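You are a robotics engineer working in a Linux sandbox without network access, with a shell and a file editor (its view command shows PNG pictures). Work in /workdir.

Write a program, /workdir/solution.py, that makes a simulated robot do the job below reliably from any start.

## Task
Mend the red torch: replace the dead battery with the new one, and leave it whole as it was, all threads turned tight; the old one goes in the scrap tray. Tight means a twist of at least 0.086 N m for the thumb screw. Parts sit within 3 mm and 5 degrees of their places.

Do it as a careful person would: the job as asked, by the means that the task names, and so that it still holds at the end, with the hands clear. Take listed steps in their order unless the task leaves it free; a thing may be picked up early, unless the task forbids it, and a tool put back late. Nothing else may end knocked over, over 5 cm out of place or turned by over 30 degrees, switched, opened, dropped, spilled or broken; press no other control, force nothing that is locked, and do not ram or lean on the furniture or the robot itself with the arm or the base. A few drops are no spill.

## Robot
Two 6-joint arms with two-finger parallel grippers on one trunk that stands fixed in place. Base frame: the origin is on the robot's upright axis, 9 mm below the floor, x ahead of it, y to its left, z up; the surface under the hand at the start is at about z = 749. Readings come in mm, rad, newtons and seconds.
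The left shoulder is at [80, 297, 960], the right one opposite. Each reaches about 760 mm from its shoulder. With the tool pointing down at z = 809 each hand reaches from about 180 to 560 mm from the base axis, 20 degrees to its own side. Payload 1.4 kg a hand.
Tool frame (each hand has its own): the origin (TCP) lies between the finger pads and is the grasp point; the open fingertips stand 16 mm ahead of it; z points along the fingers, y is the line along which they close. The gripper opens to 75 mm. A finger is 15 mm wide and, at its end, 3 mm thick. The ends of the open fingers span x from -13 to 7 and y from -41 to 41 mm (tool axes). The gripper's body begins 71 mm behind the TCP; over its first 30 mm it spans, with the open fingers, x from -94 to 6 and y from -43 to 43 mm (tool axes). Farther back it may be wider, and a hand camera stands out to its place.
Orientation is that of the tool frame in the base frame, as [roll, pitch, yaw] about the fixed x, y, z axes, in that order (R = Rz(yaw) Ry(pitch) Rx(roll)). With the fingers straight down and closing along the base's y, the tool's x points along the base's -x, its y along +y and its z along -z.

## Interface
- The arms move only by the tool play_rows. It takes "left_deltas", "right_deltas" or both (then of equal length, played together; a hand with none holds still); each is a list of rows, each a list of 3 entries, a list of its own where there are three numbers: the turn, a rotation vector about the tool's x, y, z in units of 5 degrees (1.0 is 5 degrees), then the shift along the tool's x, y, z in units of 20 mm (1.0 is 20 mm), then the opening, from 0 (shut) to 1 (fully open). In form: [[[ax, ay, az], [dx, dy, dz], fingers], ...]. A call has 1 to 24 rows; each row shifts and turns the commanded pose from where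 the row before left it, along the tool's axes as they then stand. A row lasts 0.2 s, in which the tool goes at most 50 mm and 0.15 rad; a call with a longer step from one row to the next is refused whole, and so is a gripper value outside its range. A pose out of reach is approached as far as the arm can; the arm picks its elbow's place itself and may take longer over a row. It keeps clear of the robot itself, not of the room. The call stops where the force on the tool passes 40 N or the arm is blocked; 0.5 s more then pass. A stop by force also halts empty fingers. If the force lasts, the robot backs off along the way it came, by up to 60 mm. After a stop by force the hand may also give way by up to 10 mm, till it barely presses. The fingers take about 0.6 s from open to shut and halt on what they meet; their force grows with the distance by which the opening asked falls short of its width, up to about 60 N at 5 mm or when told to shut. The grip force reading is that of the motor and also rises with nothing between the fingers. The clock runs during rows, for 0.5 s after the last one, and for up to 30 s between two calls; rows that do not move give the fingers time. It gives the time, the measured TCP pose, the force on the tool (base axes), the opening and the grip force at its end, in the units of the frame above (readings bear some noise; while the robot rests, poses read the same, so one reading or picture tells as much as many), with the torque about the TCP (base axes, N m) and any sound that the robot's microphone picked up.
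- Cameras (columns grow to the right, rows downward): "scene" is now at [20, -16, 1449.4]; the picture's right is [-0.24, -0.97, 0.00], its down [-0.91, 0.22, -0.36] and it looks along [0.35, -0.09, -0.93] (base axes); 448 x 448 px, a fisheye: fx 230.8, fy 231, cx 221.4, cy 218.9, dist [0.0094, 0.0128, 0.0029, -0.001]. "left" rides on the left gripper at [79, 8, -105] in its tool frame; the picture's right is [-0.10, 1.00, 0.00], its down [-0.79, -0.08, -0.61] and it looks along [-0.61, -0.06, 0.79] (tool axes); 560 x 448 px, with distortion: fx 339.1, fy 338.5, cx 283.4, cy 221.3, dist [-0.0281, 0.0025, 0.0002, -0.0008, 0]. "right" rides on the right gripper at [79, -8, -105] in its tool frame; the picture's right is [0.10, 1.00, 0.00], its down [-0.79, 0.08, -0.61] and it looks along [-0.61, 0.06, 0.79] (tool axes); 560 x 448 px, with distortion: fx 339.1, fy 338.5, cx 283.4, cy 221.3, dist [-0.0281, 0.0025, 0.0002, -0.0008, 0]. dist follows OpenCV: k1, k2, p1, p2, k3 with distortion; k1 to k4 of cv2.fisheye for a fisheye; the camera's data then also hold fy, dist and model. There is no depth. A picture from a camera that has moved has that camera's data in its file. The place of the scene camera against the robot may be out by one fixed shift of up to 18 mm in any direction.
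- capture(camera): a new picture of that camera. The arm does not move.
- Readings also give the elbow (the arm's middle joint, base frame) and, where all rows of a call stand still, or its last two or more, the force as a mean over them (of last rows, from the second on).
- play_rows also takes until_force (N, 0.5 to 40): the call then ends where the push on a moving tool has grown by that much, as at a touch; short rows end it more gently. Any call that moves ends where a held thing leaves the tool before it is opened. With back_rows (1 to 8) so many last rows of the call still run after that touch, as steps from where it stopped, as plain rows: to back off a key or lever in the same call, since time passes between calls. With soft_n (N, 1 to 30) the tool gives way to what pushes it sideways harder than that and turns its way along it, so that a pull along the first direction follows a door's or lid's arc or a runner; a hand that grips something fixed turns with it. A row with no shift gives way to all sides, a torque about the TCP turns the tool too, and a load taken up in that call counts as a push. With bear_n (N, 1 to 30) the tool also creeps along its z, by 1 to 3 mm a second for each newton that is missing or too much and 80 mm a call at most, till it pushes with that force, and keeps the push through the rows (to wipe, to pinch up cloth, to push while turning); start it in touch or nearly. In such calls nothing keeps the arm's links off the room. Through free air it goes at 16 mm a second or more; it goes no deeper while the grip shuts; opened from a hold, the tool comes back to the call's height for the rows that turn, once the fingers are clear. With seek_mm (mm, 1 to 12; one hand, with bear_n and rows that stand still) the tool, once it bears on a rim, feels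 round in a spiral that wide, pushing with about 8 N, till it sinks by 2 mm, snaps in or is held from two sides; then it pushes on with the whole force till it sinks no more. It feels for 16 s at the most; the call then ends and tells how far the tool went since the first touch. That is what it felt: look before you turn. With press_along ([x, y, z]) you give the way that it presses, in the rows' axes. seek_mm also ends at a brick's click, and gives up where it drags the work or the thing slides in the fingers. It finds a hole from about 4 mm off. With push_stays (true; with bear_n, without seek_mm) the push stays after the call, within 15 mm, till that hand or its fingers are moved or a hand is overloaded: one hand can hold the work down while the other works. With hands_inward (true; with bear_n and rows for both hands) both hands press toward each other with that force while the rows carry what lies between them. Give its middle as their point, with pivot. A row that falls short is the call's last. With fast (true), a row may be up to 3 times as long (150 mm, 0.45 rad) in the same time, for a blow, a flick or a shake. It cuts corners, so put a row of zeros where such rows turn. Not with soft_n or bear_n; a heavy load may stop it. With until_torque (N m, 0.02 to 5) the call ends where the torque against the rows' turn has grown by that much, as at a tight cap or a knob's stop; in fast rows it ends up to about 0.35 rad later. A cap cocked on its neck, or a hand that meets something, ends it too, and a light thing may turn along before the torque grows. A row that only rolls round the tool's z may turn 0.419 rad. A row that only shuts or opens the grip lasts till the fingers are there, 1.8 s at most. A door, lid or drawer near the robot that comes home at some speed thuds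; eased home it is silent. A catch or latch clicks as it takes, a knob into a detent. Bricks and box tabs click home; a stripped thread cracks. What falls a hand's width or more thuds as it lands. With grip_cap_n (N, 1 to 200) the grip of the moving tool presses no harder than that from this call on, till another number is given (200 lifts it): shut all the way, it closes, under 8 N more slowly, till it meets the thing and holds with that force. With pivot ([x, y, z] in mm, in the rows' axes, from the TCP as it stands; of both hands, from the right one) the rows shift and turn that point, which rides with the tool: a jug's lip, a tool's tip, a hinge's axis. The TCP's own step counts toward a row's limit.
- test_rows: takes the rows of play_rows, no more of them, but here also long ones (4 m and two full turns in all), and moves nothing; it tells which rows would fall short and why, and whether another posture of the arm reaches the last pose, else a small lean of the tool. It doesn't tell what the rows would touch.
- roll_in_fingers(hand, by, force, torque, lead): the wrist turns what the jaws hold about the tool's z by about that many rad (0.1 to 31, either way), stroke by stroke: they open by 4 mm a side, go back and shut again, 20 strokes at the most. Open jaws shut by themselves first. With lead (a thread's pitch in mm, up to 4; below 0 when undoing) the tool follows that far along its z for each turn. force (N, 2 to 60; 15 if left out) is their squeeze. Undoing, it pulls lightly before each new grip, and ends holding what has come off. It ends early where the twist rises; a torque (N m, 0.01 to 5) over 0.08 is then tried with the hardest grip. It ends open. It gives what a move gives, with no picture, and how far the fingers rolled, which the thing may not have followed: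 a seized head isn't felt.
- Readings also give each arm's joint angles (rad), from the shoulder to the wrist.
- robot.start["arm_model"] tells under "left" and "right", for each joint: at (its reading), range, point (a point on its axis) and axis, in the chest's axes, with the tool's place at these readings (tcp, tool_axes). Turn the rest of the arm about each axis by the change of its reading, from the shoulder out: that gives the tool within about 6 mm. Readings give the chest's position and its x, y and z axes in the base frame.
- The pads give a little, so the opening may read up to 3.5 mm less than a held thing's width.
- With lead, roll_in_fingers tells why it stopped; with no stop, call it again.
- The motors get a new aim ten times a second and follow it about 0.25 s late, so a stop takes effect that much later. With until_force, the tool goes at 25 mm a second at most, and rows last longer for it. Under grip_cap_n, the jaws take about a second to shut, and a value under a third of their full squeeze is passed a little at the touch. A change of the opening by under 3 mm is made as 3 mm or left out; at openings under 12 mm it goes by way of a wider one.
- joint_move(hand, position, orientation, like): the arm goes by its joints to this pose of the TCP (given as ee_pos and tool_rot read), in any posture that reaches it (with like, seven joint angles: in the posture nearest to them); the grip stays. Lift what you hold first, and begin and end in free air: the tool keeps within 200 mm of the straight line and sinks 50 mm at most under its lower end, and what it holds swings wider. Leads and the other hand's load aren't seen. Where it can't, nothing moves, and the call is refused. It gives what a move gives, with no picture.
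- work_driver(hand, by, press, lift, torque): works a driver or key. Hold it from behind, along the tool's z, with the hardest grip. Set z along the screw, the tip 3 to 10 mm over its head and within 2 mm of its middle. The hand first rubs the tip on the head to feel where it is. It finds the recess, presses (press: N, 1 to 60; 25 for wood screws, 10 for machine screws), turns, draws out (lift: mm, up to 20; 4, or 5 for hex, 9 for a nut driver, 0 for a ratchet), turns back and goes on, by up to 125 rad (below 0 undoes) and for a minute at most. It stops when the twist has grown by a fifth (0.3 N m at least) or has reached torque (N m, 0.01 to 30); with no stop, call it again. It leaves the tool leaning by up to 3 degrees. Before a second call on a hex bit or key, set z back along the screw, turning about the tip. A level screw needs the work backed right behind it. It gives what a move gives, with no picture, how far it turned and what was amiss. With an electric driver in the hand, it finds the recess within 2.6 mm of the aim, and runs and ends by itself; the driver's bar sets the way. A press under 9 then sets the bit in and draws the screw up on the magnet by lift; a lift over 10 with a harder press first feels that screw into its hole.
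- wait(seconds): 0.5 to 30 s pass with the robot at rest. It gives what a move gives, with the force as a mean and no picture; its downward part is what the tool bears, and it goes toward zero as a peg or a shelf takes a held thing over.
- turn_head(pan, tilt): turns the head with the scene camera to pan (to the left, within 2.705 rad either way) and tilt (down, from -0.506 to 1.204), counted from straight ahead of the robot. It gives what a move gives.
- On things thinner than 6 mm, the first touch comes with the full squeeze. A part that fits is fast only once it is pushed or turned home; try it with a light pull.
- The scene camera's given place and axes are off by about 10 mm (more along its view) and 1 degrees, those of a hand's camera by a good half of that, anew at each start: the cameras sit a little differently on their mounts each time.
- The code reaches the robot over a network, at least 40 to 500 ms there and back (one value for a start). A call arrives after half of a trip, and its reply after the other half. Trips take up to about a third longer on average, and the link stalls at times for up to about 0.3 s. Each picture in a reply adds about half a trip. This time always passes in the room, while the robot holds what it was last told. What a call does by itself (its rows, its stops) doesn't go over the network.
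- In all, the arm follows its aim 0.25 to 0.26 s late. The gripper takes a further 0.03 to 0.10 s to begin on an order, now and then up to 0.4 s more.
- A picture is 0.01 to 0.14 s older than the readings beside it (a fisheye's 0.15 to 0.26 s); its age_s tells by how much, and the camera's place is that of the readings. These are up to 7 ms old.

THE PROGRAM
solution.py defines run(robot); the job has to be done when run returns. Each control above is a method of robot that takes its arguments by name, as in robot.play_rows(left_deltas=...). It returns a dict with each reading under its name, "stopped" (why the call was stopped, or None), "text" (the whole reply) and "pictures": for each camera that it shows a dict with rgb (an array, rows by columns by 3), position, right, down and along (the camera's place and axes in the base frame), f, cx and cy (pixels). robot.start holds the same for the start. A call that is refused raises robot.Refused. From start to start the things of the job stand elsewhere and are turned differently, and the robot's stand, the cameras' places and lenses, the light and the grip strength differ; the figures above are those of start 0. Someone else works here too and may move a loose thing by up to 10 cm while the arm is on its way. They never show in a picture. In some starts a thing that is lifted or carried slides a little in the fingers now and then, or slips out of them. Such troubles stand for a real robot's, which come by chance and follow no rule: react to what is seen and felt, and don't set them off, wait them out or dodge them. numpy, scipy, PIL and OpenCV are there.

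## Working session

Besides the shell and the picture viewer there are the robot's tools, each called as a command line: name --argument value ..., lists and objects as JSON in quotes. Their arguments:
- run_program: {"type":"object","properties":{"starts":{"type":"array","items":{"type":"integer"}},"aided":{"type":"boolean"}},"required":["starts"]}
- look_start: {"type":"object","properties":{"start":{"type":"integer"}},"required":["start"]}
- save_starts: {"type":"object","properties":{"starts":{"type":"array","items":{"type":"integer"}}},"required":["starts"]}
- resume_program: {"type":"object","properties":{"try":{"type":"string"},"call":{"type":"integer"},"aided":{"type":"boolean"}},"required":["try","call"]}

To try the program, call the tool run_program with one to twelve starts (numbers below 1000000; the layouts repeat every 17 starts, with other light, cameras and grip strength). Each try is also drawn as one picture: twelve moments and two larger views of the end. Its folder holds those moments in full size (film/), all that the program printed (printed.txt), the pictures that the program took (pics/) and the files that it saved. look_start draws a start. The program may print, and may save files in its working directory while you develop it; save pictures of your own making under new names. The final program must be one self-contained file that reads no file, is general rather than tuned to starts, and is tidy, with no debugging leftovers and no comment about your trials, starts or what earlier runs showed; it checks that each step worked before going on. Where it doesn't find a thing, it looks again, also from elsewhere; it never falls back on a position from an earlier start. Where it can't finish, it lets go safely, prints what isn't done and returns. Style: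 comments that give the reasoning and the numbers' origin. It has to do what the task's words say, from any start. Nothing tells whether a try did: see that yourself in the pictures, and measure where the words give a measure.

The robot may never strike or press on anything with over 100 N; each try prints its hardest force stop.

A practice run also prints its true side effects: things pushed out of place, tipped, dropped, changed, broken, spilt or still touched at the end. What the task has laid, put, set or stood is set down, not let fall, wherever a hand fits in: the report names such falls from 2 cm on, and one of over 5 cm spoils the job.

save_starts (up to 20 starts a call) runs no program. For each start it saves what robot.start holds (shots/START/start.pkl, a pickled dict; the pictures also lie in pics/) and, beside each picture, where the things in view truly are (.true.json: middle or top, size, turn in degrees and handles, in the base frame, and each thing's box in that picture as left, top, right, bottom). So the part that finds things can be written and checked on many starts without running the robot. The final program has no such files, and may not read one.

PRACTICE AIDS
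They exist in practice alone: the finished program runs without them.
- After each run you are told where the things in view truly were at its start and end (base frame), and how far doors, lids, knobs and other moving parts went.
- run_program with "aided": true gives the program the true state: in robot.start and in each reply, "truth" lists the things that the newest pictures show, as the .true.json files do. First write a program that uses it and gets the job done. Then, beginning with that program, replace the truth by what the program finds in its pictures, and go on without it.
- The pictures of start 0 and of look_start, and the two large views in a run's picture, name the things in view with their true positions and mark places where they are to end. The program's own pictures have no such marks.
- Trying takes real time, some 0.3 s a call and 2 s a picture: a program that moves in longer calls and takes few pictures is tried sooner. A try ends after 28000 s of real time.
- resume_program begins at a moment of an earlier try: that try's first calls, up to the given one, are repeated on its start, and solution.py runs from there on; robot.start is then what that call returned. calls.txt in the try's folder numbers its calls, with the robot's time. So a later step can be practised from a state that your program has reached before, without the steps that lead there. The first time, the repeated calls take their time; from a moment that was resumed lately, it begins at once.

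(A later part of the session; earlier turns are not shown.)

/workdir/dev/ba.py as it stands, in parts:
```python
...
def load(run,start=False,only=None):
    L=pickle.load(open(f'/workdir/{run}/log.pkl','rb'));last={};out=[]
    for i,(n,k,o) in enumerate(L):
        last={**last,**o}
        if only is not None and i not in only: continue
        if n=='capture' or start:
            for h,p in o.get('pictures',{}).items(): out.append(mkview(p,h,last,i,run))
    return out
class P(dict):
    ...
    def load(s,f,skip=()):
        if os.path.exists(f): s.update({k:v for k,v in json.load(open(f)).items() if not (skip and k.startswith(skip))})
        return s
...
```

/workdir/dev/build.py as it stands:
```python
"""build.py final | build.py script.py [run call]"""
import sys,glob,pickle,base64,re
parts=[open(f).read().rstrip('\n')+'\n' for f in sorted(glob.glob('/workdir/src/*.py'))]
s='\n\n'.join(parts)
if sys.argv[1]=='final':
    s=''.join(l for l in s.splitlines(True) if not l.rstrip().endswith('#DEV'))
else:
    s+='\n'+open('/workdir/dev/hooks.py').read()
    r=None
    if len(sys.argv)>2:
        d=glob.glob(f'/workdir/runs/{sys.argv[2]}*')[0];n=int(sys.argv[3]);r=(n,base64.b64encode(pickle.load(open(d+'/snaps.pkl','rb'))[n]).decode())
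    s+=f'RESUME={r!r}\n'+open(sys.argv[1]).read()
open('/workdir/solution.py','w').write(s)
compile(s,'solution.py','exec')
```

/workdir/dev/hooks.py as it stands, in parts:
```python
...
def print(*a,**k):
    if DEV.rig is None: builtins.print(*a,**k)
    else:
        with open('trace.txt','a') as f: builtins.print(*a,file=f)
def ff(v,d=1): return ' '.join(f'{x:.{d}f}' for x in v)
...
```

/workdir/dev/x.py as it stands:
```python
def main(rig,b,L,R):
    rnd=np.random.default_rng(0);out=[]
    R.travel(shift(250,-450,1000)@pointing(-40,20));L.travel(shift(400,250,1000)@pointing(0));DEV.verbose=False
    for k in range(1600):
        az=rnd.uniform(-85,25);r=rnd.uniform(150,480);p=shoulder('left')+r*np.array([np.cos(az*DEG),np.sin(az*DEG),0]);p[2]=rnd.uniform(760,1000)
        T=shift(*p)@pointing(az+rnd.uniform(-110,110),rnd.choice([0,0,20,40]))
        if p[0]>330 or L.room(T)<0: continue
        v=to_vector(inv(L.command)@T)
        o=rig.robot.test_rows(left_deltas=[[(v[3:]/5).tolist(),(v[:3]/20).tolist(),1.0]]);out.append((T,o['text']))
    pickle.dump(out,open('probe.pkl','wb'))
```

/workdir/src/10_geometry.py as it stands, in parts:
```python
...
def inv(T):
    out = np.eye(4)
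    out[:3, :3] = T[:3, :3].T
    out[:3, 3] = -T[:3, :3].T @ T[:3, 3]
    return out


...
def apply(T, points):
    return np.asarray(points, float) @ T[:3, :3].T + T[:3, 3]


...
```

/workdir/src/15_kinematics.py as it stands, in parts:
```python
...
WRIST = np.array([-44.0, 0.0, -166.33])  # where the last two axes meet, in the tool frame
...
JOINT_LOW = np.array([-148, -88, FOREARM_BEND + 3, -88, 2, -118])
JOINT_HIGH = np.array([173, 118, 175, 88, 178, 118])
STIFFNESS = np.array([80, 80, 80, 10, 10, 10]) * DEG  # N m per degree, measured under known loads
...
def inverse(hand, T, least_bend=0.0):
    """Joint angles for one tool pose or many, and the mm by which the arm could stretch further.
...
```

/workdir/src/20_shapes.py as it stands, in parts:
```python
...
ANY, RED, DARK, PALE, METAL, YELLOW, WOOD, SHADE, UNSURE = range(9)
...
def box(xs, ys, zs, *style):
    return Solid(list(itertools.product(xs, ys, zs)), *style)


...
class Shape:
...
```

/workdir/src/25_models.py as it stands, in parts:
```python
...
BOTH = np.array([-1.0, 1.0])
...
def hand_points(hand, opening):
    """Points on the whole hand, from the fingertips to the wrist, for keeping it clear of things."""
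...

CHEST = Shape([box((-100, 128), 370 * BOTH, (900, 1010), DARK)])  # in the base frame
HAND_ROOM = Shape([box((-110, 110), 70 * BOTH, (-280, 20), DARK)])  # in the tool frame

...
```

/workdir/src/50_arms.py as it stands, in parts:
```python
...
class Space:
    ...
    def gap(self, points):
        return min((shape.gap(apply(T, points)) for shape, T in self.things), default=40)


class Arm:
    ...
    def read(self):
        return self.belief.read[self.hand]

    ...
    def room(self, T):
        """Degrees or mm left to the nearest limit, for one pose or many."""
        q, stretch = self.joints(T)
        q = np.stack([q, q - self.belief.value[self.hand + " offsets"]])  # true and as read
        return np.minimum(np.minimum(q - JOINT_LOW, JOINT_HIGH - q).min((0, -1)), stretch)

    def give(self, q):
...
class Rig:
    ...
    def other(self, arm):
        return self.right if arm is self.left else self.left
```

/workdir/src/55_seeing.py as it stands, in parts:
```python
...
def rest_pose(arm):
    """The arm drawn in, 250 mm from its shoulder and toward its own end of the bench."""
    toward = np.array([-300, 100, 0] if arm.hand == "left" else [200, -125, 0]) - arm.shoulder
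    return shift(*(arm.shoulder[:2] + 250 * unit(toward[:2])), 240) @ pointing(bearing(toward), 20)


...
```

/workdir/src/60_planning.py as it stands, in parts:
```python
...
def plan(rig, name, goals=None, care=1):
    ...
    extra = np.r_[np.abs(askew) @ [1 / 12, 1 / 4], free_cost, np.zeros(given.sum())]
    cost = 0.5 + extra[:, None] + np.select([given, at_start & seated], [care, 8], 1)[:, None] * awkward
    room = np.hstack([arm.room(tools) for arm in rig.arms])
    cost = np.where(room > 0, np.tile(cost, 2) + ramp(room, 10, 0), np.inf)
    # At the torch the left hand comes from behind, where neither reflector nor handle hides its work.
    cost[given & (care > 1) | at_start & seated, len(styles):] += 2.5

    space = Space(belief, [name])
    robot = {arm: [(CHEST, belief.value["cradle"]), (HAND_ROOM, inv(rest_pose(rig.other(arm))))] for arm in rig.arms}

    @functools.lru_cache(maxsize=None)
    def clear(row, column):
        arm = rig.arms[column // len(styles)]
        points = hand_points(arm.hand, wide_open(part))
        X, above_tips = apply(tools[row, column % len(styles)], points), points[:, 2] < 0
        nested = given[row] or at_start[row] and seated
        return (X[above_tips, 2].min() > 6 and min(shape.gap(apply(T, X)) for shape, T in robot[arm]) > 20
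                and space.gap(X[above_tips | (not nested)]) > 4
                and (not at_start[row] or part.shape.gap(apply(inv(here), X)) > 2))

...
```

run_program --starts '[0]' --aided true

```text
start 0: the program ran to its end; ended at 4 s after 1 calls; force stops 0; side effects: none; picture: runs/028_start0/film.png
truly, at the start (base frame, mm): new battery middle [600.0, -52.0, 764.0], turned -117.0 degrees; case cover middle [442.0, 164.0, 809.0], turned -51.0 degrees; grip clip middle [456.0, 222.0, 793.0], turned -51.0 degrees; thumb screw middle [366.0, 234.0, 808.0], turned -51.0 degrees; scrap tray top [459.0, -76.0, 753.0], turned -51.0 degrees; torch body middle [442.0, 164.0, 786.0], turned -51.0 degrees; scrap tray middle [459.0, -76.0, 762.0], turned -51.0 degrees; leaflet middle [694.0, 335.0, 882.0], turned -57.0 degrees; brown mailer right lid wing middle [196.0, 575.0, 751.0], turned to 0.0 degrees (shut 90.0, open 0.0)
truly, at the end (base frame, mm): new battery middle [600.0, -52.0, 764.0], turned -117.0 degrees; case cover middle [442.0, 164.0, 809.0], turned -51.0 degrees; grip clip middle [456.0, 222.0, 793.0], turned -51.0 degrees; thumb screw middle [366.0, 234.0, 808.0], turned -51.0 degrees; scrap tray top [459.0, -76.0, 753.0], turned -51.0 degrees; torch body middle [442.0, 164.0, 786.0], turned -51.0 degrees; scrap tray middle [459.0, -76.0, 762.0], turned -51.0 degrees; leaflet middle [694.0, 335.0, 882.0], turned -57.0 degrees; brown mailer right lid wing middle [196.0, 575.0, 751.0], turned to 0.0 degrees (shut 90.0, open 0.0)
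truly, parts that move: brown mailer right lid wing turns from 90 (shut) to 0 (open) degrees: 0 at the start, 0 to 0 on the way, 0 at the end
FAILED Trouble('the right arm stopped: stopped in row 15 (right hand): the arm was blocked; the commanded pose is now the measured one')
```

```bash
cd /workdir && cat runs/028_start0/trace.txt | head -1; ls runs/028_start0/film | head -20
```

```text
1 t4 R22  tip[324.1 -266.3 997.5] r[-17.0 8.0 10.6] push[4.7 -20.4 16.6] Mz-0.01 o75.0 g0 {'stopped': 'stopped in row 15 (right hand): the arm was blocked; the commanded pose is now the measured one', 'the right forearm leant on something, up to 18 N': ''}
00_0s.png
01_0s.png
02_0s.png
03_0s.png
04_0s.png
05_0s.png
06_4s.png
07_4s.png
08_4s.png
09_4s.png
10_4s.png
11_4s.png
```

View /workdir/runs/028_start0/film.png

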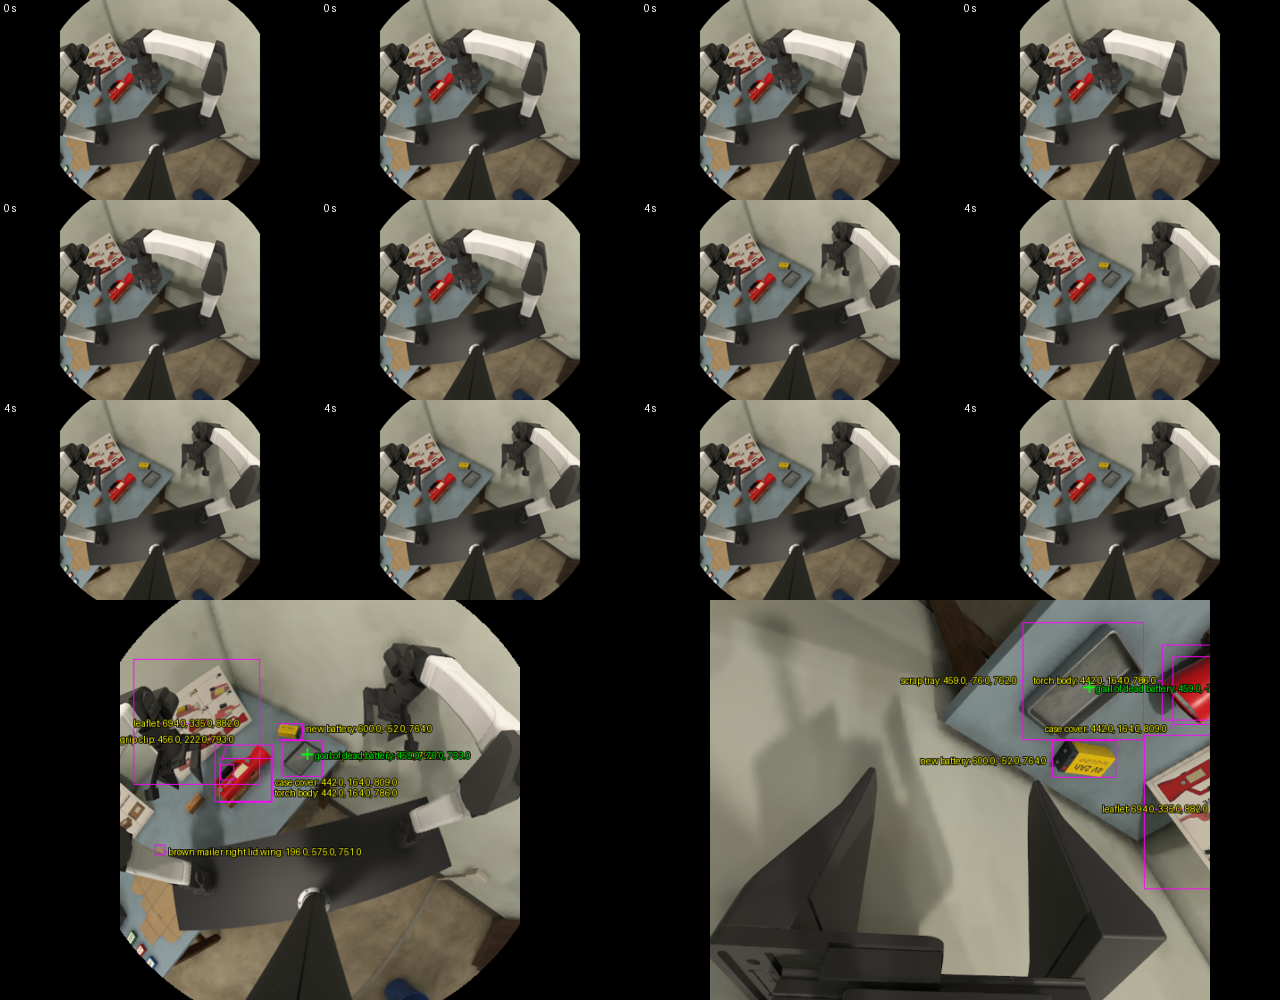

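```bash
cd /workdir && sed -i 's/R.travel(shift(250,-450,1000)@pointing(-40,20))/R.travel(shift(270,-190,1000)@pointing(28,20))/' dev/x.py; python3 dev/build.py dev/x.py
```

```text
(no output)
```

run_program --starts '[0]'

```text
start 0: the program ran to its end; ended at 236 s after 961 calls; force stops 0; side effects: none; picture: runs/029_start0/film.png
truly, at the start (base frame, mm): new battery middle [600.0, -52.0, 764.0], turned -117.0 degrees; case cover middle [442.0, 164.0, 809.0], turned -51.0 degrees; grip clip middle [456.0, 222.0, 793.0], turned -51.0 degrees; thumb screw middle [366.0, 234.0, 808.0], turned -51.0 degrees; scrap tray top [459.0, -76.0, 753.0], turned -51.0 degrees; torch body middle [442.0, 164.0, 786.0], turned -51.0 degrees; scrap tray middle [459.0, -76.0, 762.0], turned -51.0 degrees; leaflet middle [694.0, 335.0, 882.0], turned -57.0 degrees; brown mailer right lid wing middle [196.0, 575.0, 751.0], turned to 0.0 degrees (shut 90.0, open 0.0)
truly, at the end (base frame, mm): new battery middle [600.0, -52.0, 764.0], turned -117.0 degrees; case cover middle [442.0, 164.0, 809.0], turned -51.0 degrees; grip clip middle [456.0, 222.0, 793.0], turned -51.0 degrees; thumb screw middle [366.0, 234.0, 808.0], turned -51.0 degrees; thumb screw middle [456.0, 124.0, 808.0], turned -51.0 degrees; scrap tray top [459.0, -76.0, 753.0], turned -51.0 degrees; torch body middle [442.0, 164.0, 786.0], turned -51.0 degrees; scrap tray middle [459.0, -76.0, 762.0], turned -51.0 degrees; leaflet middle [694.0, 335.0, 882.0], turned -57.0 degrees
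truly, parts that move: brown mailer right lid wing turns from 90 (shut) to 0 (open) degrees: 0 at the start, 0 to 0 on the way, 0 at the end
```

```bash
cd /workdir/dev && cat > t.py <<'EOF'
from lib import *
import re,collections
P=pickle.load(open('../runs/029_start0/probe.pkl','rb'))
C=collections.Counter(re.sub(r'[-\d.]+','N',t)[:150] for T,t in P)
for k,v in C.most_common(6): print(v,repr(k))
print([t for T,t in P if 'body' in t][0][:600])
pts=hand_points('left',75);out=[]
for T,t in P:
    if 'body' not in t and ('short' in t and 'none' not in t): continue
    X=apply(T,pts);d=np.hypot(np.maximum(X[:,0]-128,0),np.maximum(np.maximum(900-X[:,2],X[:,2]-1010),0));out.append((CHEST.gap(X),'body' in t,pts[d.argmin()],X[d.argmin()],inverse('left',T)[0]))
out.sort(key=lambda o:o[0]);print(''.join('X' if o[1] else '.' for o in out))
for o in [o for o in out if o[1]][-12:]: print('bad',round(o[0]),ff(o[2],0),'|',ff(o[3],0),'|',ff(o[4],0))
for o in [o for o in out if not o[1]][:12]: print('ok',round(o[0]),ff(o[2],0),'|',ff(o[3],0),'|',ff(o[4],0))
EOF
python3 t.py
```

```text
673 'every row is in reach'
217 "left hand would fall short: row N (row N: the arm would meet the robot's body; short by N mm and N rad; no clear posture reaches the last pose from he"
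35 'left hand would fall short: row N (row N: the arm would meet the other arm; short by N mm and N rad; no clear posture reaches the last pose from here;'
16 'left hand would fall short: row N (row N: the arm would meet the other arm; short by N mm and N rad; no clear posture reaches the last pose from here)'
6 'left hand would fall short: row N (row N: joint N at its end (N is at the shoulder); short by N mm and N rad; another posture of the arm reaches the l'
6 'left hand would fall short: row N (row N: joint N at its end (N is at the shoulder); short by N mm and N rad; no clear posture reaches the last pose f'
left hand would fall short: row 1 (row 1: the arm would meet the robot's body; short by 47.0 mm and 0.332 rad; no clear posture reaches the last pose from here; it does with the tool turned by [0.0, 0.524, 0.0] rad about the base axes)
X....XXXX.XX...XXXX..X.XXX.XX.XXX..........XX..X.XXX.X..X.X.X..X.XXX..XX..XX.XXX.XX...XX.X.X.X...XX...XX.X.X..X..X..X..X.X....X.XX..XXXXX.XXXX.XXX..X..XX..XX.XXXX...XX...XXX.X.X.X.X...X..XX.X..X.XXX.XXXXXX....X.....X.XXX..X.XXX.XX.X..XX..XX....XX.X.XXX..XXX...X...XXXX.X.X.X..X.....X.....XX.XX.X.....X........X.X.X..X..X.....X..X....X....X.XX...X...XX..XX...X..XX..X.........X...X..X.X.X.X..X......X..X........X....X.X..X....X.X...X...X.....X.XX.......XX.....X.....X....X.....X................X..X...X....X...X.X.......X.XX....X..X...X...X......X..........X............X.X.X.....X.X.........X.......................................................................................................X..............X..............................X...................X.................................................................................................................................
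bad 33 88 19 -134 | 113 45 867 | 56 22 130 21 109 70
bad 35 -15 -12 -200 | 169 10 956 | 63 27 125 14 105 47
bad 37 -32 29 -200 | 165 112 977 | 52 12 139 33 130 97
bad 37 -32 29 -200 | 165 219 950 | 23 3 161 19 130 94
bad 38 90 -3 -134 | 152 132 862 | 52 22 133 5 95 13
bad 38 -94 -43 -95 | 141 35 862 | 60 26 128 27 90 -74
bad 39 88 19 -134 | 145 119 861 | 48 6 145 6 123 51
bad 40 -15 -12 -200 | 175 405 953 | -30 -1 161 -0 55 -57
bad 40 -15 -12 -200 | 169 198 942 | 33 3 166 -28 103 16
bad 40 90 -3 -134 | 171 411 855 | -16 12 151 3 76 -42
bad 40 -32 29 -200 | 171 272 946 | 5 -1 168 -6 126 61
bad 40 -15 -12 -200 | 180 410 931 | -35 10 161 -23 65 -34
ok -55 6 -38 -4 | 127 54 935 | 87 -20 134 53 128 69
ok -55 6 38 -22 | 127 179 923 | 77 -11 134 73 127 116
ok -55 6 38 16 | 124 171 921 | 92 -16 131 76 129 107
ok -55 -22 -38 -4 | 68 -97 906 | 83 18 104 39 87 -8
ok -55 -22 -38 -4 | 109 81 907 | 81 1 121 58 90 -82
ok -54 -22 -38 -4 | 81 30 902 | 76 -9 133 36 86 -12
ok -54 6 -38 -12 | 126 27 920 | 85 -15 136 40 126 59
ok -54 -30 -38 -12 | 64 151 908 | 68 -28 146 52 73 -59
ok -54 -30 -38 -12 | 97 74 908 | 69 -19 142 38 84 -16
ok -54 -5 -38 16 | 47 3 915 | 76 -12 134 27 65 -34
ok -54 -5 -38 16 | 80 61 956 | 72 -10 115 74 90 54
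ok -54 -5 -38 16 | 83 119 958 | 74 -35 130 65 97 18
```

```bash
cd /workdir/dev && cat > t.py <<'EOF'
from lib import *
P=[(T,'body' in t) for T,t in pickle.load(open('../runs/029_start0/probe.pkl','rb')) if 'body' in t or 'every' in t]
K=np.array([(-44,0,-166),(85,0,-125),(-50,0,-80),(0,0,-10)]);
T=np.array([p[0] for p in P]);bad=np.array([p[1] for p in P]);q=inverse('left',T)[0]
X=K@T[:,:3,:3].transpose(0,2,1)+T[:,None,:3,3]
for zl in (900,850,700):
  d=np.hypot(np.maximum(X[...,0]-128,0),np.maximum(np.maximum(zl-X[...,2],X[...,2]-1010),0));best=[]
  for r in itertools.product(range(30,120,5),range(20,90,5),range(40,100,5),[45],(145,150,155,160)):
    ok=(d>r[:4]).all(1)&(q[:,2]<r[4])
    if not (ok&bad).any(): best.append((ok.sum(),r))
  print(zl,(~bad).sum(),sorted(best)[-3:])
for i in np.flatnonzero(bad&(d>[60,40,50,0]).all(1)): print(ff(d[i],0),'|',ff(X[i].ravel(),0),'|',ff(q[i],0))
EOF
python3 t.py; cat reach.py
```

```text
900 673 [(np.int64(350), (90, 55, 80, 45, 145)), (np.int64(352), (85, 55, 75, 45, 145)), (np.int64(352), (85, 55, 80, 45, 145))]
850 673 [(np.int64(367), (90, 45, 80, 45, 145)), (np.int64(369), (85, 45, 75, 45, 145)), (np.int64(369), (85, 45, 80, 45, 145))]
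700 673 [(np.int64(367), (90, 45, 80, 45, 145)), (np.int64(369), (85, 45, 75, 45, 145)), (np.int64(369), (85, 45, 80, 45, 145))]
79 170 75 110 | 207 41 933 298 132 892 203 36 847 238 72 777 | 60 26 128 27 90 -74
114 169 69 64 | 242 -21 983 297 27 868 197 -60 921 192 -64 835 | 60 28 108 34 51 -75
100 147 61 56 | 228 -30 920 275 25 806 189 -76 858 184 -81 773 | 63 36 115 12 54 -62
111 48 131 118 | 239 224 944 176 137 861 259 252 865 246 233 782 | 23 5 154 17 109 76
88 93 84 83 | 216 284 947 221 212 833 212 344 885 211 350 800 | 6 -1 158 31 129 103
123 158 94 91 | 251 188 939 286 251 824 222 135 877 219 129 791 | 30 12 147 20 50 -88
74 50 82 77 | 202 236 954 178 340 872 210 202 876 205 224 793 | 24 -9 163 14 74 -51
66 59 71 71 | 194 41 963 187 114 849 199 -18 901 199 -25 816 | 63 14 140 -12 76 -18
92 119 70 67 | 220 244 998 247 312 883 198 189 936 195 183 850 | 19 -12 151 43 50 -94
66 62 69 69 | 194 304 1014 190 376 900 197 244 952 197 237 866 | -2 -26 155 50 50 -89
122 192 99 114 | 250 216 951 320 297 868 227 189 872 242 206 789 | 24 8 147 31 71 -108
147 52 178 158 | 275 361 931 180 410 848 306 345 852 286 355 769 | -16 12 151 3 76 -42
84 49 112 115 | 212 286 927 177 222 813 240 338 865 243 344 780 | 5 -1 168 -6 126 61
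83 101 82 89 | 211 10 972 229 138 931 210 4 886 217 54 816 | 62 24 118 38 90 -35
136 42 166 146 | 264 129 951 170 76 869 294 146 873 274 135 790 | 40 15 137 20 109 68
111 161 69 65 | 239 216 923 289 268 809 197 173 861 193 168 775 | 25 16 148 31 53 -114
130 197 74 68 | 258 97 996 325 124 882 202 74 934 196 72 849 | 46 17 121 59 53 -118
103 120 97 101 | 231 322 955 248 428 872 225 288 876 229 310 793 | -7 0 154 32 71 -108
81 180 76 114 | 209 142 979 308 225 938 204 138 893 242 170 823 | 47 2 144 34 90 -93
79 60 80 73 | 207 150 950 188 278 909 208 144 864 201 193 794 | 46 7 148 25 90 -36
93 126 65 62 | 221 21 972 254 85 858 193 -32 910 190 -38 824 | 60 19 127 10 57 -51
62 62 61 61 | 190 127 1007 190 200 893 189 67 945 189 60 859 | 53 -10 151 6 67 -30
69 42 91 94 | 197 262 953 170 195 839 219 318 891 222 324 805 | 16 -10 164 21 130 82
75 51 96 98 | 203 238 932 179 170 818 224 294 870 226 301 784 | 23 3 161 19 130 94
122 181 74 69 | 250 136 970 309 179 855 202 101 908 197 97 822 | 41 14 134 43 51 -107
from lib import *
for s in map(int,sys.argv[1:]) if sys.argv[1:] else range(17):
    rig=fake(s);b=rig.belief;t=time.time();print(s)
    try:
        tray=[b.pose('tray')@shift(0,0,4)@turn('z',a) for a in (0,180)];seat=[b.pose('body')@BATTERY_SEAT]
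        say=dev_say;dev_say=lambda *a:0
        rig.bench.kept=[apply(m.goal,BATTERY.skin) for m in plan(rig,'dead battery',tray)+plan(rig,'new battery',seat,8)];dev_say=say
        for n in ('cover','lamp','keeper','dead battery'):
            m=plan(rig,n,tray if n[0]=='d' else None);b.put(n,m[-1].goal,LYING,'cradle')
        plan(rig,'new battery',seat,8)
    except Trouble as e: print(e);dev_say=say
```

```bash
cd /workdir && python3 - <<'EOF'
p='src/50_arms.py';s=open(p).read()
s=s.replace('''        return np.minimum(np.minimum(q - JOINT_LOW, JOINT_HIGH - q).min((0, -1)), stretch)
''','''        balls = HAND_BALLS[:, :3] @ np.swapaxes(T[..., :3, :3], -1, -2) + T[..., None, :3, 3]
        gaps = np.minimum(apply(inv(self.base), balls)[..., 0] - CHEST_X, WALL_X - balls[..., 0]) - HAND_BALLS[:, 3]
        return np.min([np.minimum(q - JOINT_LOW, JOINT_HIGH - q).min((0, -1)), stretch, gaps.min(-1)], axis=0)
''')
open(p,'w').write(s)
p='src/25_models.py';s=open(p).read()
s=s.replace('''CHEST = Shape([box((-100, 128), 370 * BOTH, (900, 1010), DARK)])  # in the base frame
''','''# Middle and radius of balls round wrist, camera, gripper and fingers. They keep ahead of the
# robot's chest (base frame) and short of the wall at the bench's end (cradle's frame).
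HAND_BALLS = np.array([(*WRIST, 62), (85, 0, -125, 36), (-50, 0, -80, 58), (0, 0, -10, 50)])
CHEST_X, WALL_X = 148, 352
''')
open(p,'w').write(s)
p='src/15_kinematics.py';s=open(p).read()
s=s.replace('[173, 118, 175, 88, 178, 118])','[173, 118, 150, 88, 178, 118])  # the elbow stops before the hand meets the shoulder')
open(p,'w').write(s)
p='src/60_planning.py';s=open(p).read()
s=s.replace('''    robot = {arm: [(CHEST, belief.value["cradle"]), (HAND_ROOM, inv(rest_pose(rig.other(arm))))] for arm in rig.arms}
''','')
s=s.replace('min(shape.gap(apply(T, X)) for shape, T in robot[arm]) > 20','HAND_ROOM.gap(apply(inv(rest_pose(rig.other(arm))), X)) > 20')
open(p,'w').write(s)
EOF
cd dev; sed -i "s/t=time.time();print(s)/t=time.time();print(s,'rest',*[round(float(a.room(rest_pose(a)))) for a in rig.arms])/" reach.py; time python3 reach.py | tr -d "'" | sed 's/   > plan//; s/, ,/,/g; s/ battery//' | awk '/rest/{printf "\n"}{printf "%s;",$0}'
```

```text
0 rest -14 -13; dead (left, (0, 0, 0), (0, 0), 40, 20 -150 0) (right, (0, 0, 0), 20, 197 -123 -0); new (right, (180, 32, 0), (-10, 0), 10, 40 -130 0) (left, (0, 0, 0), 39, -34 0 0); cover (left, (0, 0, 0), (0, 0), 35, -200 -50 90); lamp (left, (0, 0, 0), (0, 0), 32, -100 -110 0); keeper (left, (0, 0, 0), (0, 0), 42, -280 30 90); dead (left, (0, 0, 0), (0, 0), 40, 20 -130 0) (right, (0, 0, 0), 21, 197 -123 -0); new (right, (180, 32, 0), (-10, 0), 10, 20 -150 0) (left, (0, 0, 0), 43, -34 0 0);
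1 rest -13 -11; dead (left, (0, 0, 0), (0, 0), 40, 20 -150 0) (right, (0, 0, 0), 28, 197 -124 -0); new (right, (180, 44, 0), (0, 0), 12, 40 -130 0) (left, (0, 0, 0), 37, -34 -0 0); cover (left, (0, 0, 0), (0, 0), 33, -180 -110 0); lamp (left, (0, 0, 0), (0, 0), 30, -200 30 0); keeper (left, (0, 0, 0), (0, 0), 42, -280 30 90); dead (left, (0, 0, 0), (0, 0), 40, 20 -130 0) (right, (0, 0, 0), 28, 197 -124 -0); new (right, (180, 44, 0), (0, 0), 12, 40 -150 0) (left, (0, 0, 0), 38, -34 -0 0);
2 rest 2 -1; dead (left, (0, 0, 0), (0, 0), 21, -20 -150 0) (right, (0, 8, 0), 40, 195 -126 0); new (right, (0, 52, 12), (10, 0), 18, -20 -150 0) (left, (0, 0, 0), 23, -34 -0 0); cover (left, (0, 4, 0), (0, 0), 8, -220 -90 90); lamp (left, (0, 8, 0), (0, 0), 16, -120 -110 60); keeper (left, (0, 0, 0), (0, 0), 29, -120 -190 0); dead (left, (0, 0, 0), (0, 0), 21, 20 -150 90) (right, (0, 8, 0), 49, 195 -126 0); new (right, (0, 52, 12), (10, 0), 18, -20 -130 30) (left, (0, 0, 0), 26, -34 -0 0);
3 rest -12 -10; dead (left, (0, 0, 0), (0, 0), 37, 20 -130 0) (right, (0, 0, 0), 32, 196 -124 180); new (left, (0, 24, 0), (0, 0), 18, 40 -130 0) (left, (0, 0, 0), 32, -34 -0 0); cover (left, (0, 0, 0), (0, 0), 30, -180 -130 -30); lamp (left, (0, 0, 0), (0, 0), 27, -200 30 0); keeper (left, (0, 0, 0), (0, 0), 40, -80 -90 0); dead (left, (0, 0, 0), (0, 0), 37, 40 -150 0) (right, (0, 0, 0), 36, 196 -124 180); new (left, (0, 24, 0), (0, 0), 18, 40 -150 0) (left, (0, 0, 0), 32, -34 -0 0);
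4 rest 2 -1; dead (left, (0, 0, 0), (0, 0), 24, 20 -150 60) (right, (0, 0, 0), 39, 196 -126 -0); new (right, (0, 40, 0), (0, 0), 9, -20 -150 0) (left, (0, 0, 0), 28, -34 -0 0); cover (left, (0, 4, 0), (0, 0), 14, -220 -90 90); lamp (left, (0, 4, 0), (0, 0), 5, -120 -110 60); keeper (left, (0, 0, 0), (0, 0), 30, -120 -190 0); dead (left, (0, 0, 0), (0, 0), 24, 40 -150 90) (right, (0, 0, 0), 38, 196 -126 -0); new (right, (0, 40, 0), (0, 0), 9, 20 -150 90) (left, (0, 0, 0), 29, -34 -0 0);
5 rest -29 -16; dead (left, (0, 0, 0), (0, 0), 40, 20 -130 0) (left, (0, 24, 0), 20, 212 -23 64); new (left, (180, 36, 0), (0, 0), 14, 60 -130 -90) (left, (0, 0, 0), 37, -34 0 0);no hand can take the cover from where it is to where it has to go;
6 rest 3 1; dead (left, (0, 0, 0), (0, 0), 24, -20 -150 0) (right, (0, 0, 0), 38, 195 -127 -0); new (left, (0, 56, 0), (10, 0), 7, -20 -150 0) (left, (0, 0, 0), 26, -34 -0 0); cover (left, (0, 4, 0), (0, 0), 13, -220 -90 -60); lamp (left, (0, 4, 0), (0, 0), 4, -280 70 -60); keeper (left, (0, 0, 0), (0, 0), 31, -100 -90 0); dead (left, (0, 0, 0), (0, 0), 24, -20 -170 0) (right, (0, 0, 0), 37, 195 -127 -0); new (left, (0, 56, 0), (10, 0), 7, -20 -130 60) (left, (0, 0, 0), 33, -34 -0 0);
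7 rest 1 -3; dead (left, (0, 0, 0), (0, 0), 36, 20 -110 0) (right, (0, 0, 0), 37, 195 -127 0); new (left, (0, 52, 0), (0, 0), 9, 20 -110 0) (left, (0, 0, 0), 30, -34 -0 0); cover (left, (0, 0, 0), (0, 0), 29, -200 -50 -30); lamp (left, (0, 0, 0), (0, 0), 25, -60 -170 -30); keeper (left, (0, 0, 0), (0, 0), 39, 20 -170 0); dead (left, (0, 0, 0), (0, 0), 36, 40 -110 0) (right, (0, 0, 0), 39, 195 -127 0); new (right, (0, 0, 0), (0, 10), 20, 20 -110 0) (left, (0, 0, 0), 30, -34 -0 0);
8 rest -15 -11; dead (left, (0, 0, 0), (0, 0), 45, 20 -130 0) (left, (0, 32, 0), 13, 235 52 41); new (left, (0, 0, 0), (0, 0), 37, -34 -0 0); cover (right, (180, 52, 0), (0, 0), 0, -200 -50 -30); lamp (left, (0, 0, 0), (0, 0), 39, 140 -110 60); keeper (left, (0, 0, 0), (0, 0), 35, 100 -190 0); dead (left, (0, 0, 0), (0, 0), 45, 0 -150 0) (right, (180, 32, 0), 30, 235 52 -139); new (left, (0, 0, 0), (0, 0), 37, -34 -0 0);
9 rest -6 -8; dead (left, (0, 0, 0), (0, 0), 45, 20 -130 -30) (right, (180, 0, 0), 47, 197 -124 -0); new (right, (180, 0, 0), (10, 0), 5, 20 -150 30) (left, (0, 0, 0), 19, -34 0 0); cover (left, (0, 0, 0), (0, 0), 39, -200 -50 -30); lamp (left, (0, 0, 0), (0, 0), 36, -80 -170 -30); keeper (left, (0, 0, 0), (0, 0), 42, 40 -70 -30); dead (right, (0, 0, 0), (0, 0), 18, 197 -124 -0); new (right, (180, 0, 0), (10, 0), 5, 20 -170 -60) (left, (0, 0, 0), 41, -34 0 0);
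10 rest 1 3; dead (right, (180, 0, 0), (0, 0), 31, 197 -125 -0); new (right, (180, 28, 0), (0, 0), 17, 40 -130 0) (left, (0, 8, 0), 14, -34 0 0); cover (right, (180, 0, 0), (0, 0), 34, -180 -150 0); lamp (right, (0, 0, 0), (0, 0), 11, -200 -10 30); keeper (left, (0, 0, 0), (0, 0), 6, -280 30 0); dead (right, (180, 0, 0), (0, 0), 31, 197 -125 -0); new (right, (180, 28, 0), (0, 0), 17, 20 -150 0) (left, (0, 8, 0), 36, -34 0 0);
11 rest -8 -8; dead (left, (0, 0, 0), (0, 0), 36, 20 -130 0) (right, (0, 0, 0), 27, 195 -127 0); new (right, (0, 56, 0), (0, 0), 3, 20 -150 30) (left, (0, 0, 0), 38, -34 -0 0); cover (left, (0, 0, 0), (0, 0), 29, -200 -110 0); lamp (left, (0, 0, 0), (0, 0), 25, -200 30 0); keeper (left, (0, 0, 0), (0, 0), 39, -280 10 0); dead (left, (0, 0, 0), (0, 0), 36, 40 -150 0) (right, (0, 0, 0), 30, 195 -127 0); new (right, (0, 56, 0), (0, 0), 3, 20 -150 30) (left, (0, 0, 0), 38, -34 -0 0);
12 rest 2 -1; dead (left, (0, 0, 0), (0, 0), 24, 20 -150 60) (right, (0, 0, 0), 39, 197 -124 -0); new (left, (180, 56, 24), (30, 0), 3, 40 -130 -120) (left, (0, 0, 0), 2, -34 -0 0); cover (left, (0, 4, 0), (0, 0), 14, -220 -90 90); lamp (left, (0, 4, 0), (0, 0), 5, -120 -110 0); keeper (left, (0, 0, 0), (0, 0), 30, -120 -190 0); dead (left, (0, 0, 0), (0, 0), 24, 20 -150 60) (right, (0, 0, 0), 39, 197 -124 -0); new (left, (180, 56, 24), (30, 0), 3, 20 -130 -120) (left, (0, 0, 0), 2, -34 -0 0);
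13 rest 2 -1; dead (left, (0, 0, 0), (0, 0), 29, -20 -130 0) (right, (0, 0, 0), 40, 197 -124 0); new (left, (0, 56, 12), (-20, 0), 3, -20 -150 0) (left, (0, 0, 0), 30, -34 -0 0); cover (left, (0, 0, 0), (0, 0), 11, -220 -90 -60); lamp (left, (0, 4, 0), (0, 0), 18, -300 70 90); keeper (left, (0, 0, 0), (0, 0), 34, -120 -110 60); dead (left, (0, 0, 0), (0, 0), 29, -20 -150 0) (right, (0, 0, 0), 41, 197 -124 0); new (left, (0, 56, 12), (-20, 0), 3, -20 -130 60) (left, (0, 0, 0), 36, -34 -0 0);
14 rest -4 -6; dead (left, (0, 0, 0), (0, 0), 34, 40 -150 0) (right, (0, 4, 0), 40, 196 -125 0); new (left, (180, 56, 0), (-10, 0), 7, 40 -130 -90) (left, (0, 0, 0), 33, -34 -0 0); cover (left, (0, 0, 0), (0, 0), 26, -200 -110 -30); lamp (left, (0, 0, 0), (0, 0), 22, -200 30 0); keeper (left, (0, 0, 0), (0, 0), 38, -280 30 0); dead (left, (0, 0, 0), (0, 0), 34, 20 -130 0) (right, (0, 4, 0), 37, 196 -125 0); new (left, (180, 56, 0), (-10, 0), 7, 40 -130 -120) (left, (0, 0, 0), 3, -34 -0 0);
15 rest 3 -1; dead (left, (0, 0, 0), (0, 0), 18, -20 -110 0) (right, (0, 12, 0), 41, 197 -125 0); new (right, (0, 48, 24), (30, 0), 12, -20 -110 0) (left, (0, 0, 0), 12, -34 -0 0); cover (left, (0, 8, 0), (0, 0), 17, -220 -90 90); lamp (left, (0, 8, 0), (0, 0), 9, -120 -170 -30); keeper (left, (0, 0, 0), (0, 0), 28, -140 -90 0); dead (left, (0, 0, 0), (0, 0), 18, -20 -110 0) (right, (0, 12, 0), 41, 197 -125 0); new (right, (0, 36, 0), (30, 10), 18, -20 -110 0) (left, (0, 0, 0), 12, -34 -0 0);
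16 rest -9 -9; dead (left, (0, 0, 0), (0, 0), 38, 20 -130 0) (right, (0, 4, 0), 37, 196 -126 -0); new (left, (180, 36, 0), (0, 0), 10, 40 -130 -90) (left, (0, 0, 0), 37, -34 -0 0); cover (left, (0, 0, 0), (0, 0), 32, -180 -110 -30); lamp (left, (0, 0, 0), (0, 0), 29, -200 30 0); keeper (left, (0, 0, 0), (0, 0), 41, -300 70 90); dead (left, (0, 0, 0), (0, 0), 38, 40 -150 0) (right, (0, 4, 0), 40, 196 -126 -0); new (left, (180, 36, 0), (0, 0), 10, 20 -130 90) (left, (0, 0, 0), 31, -34 -0 0);
real	0m11.874s
user	0m11.715s
sys	0m0.346s
```

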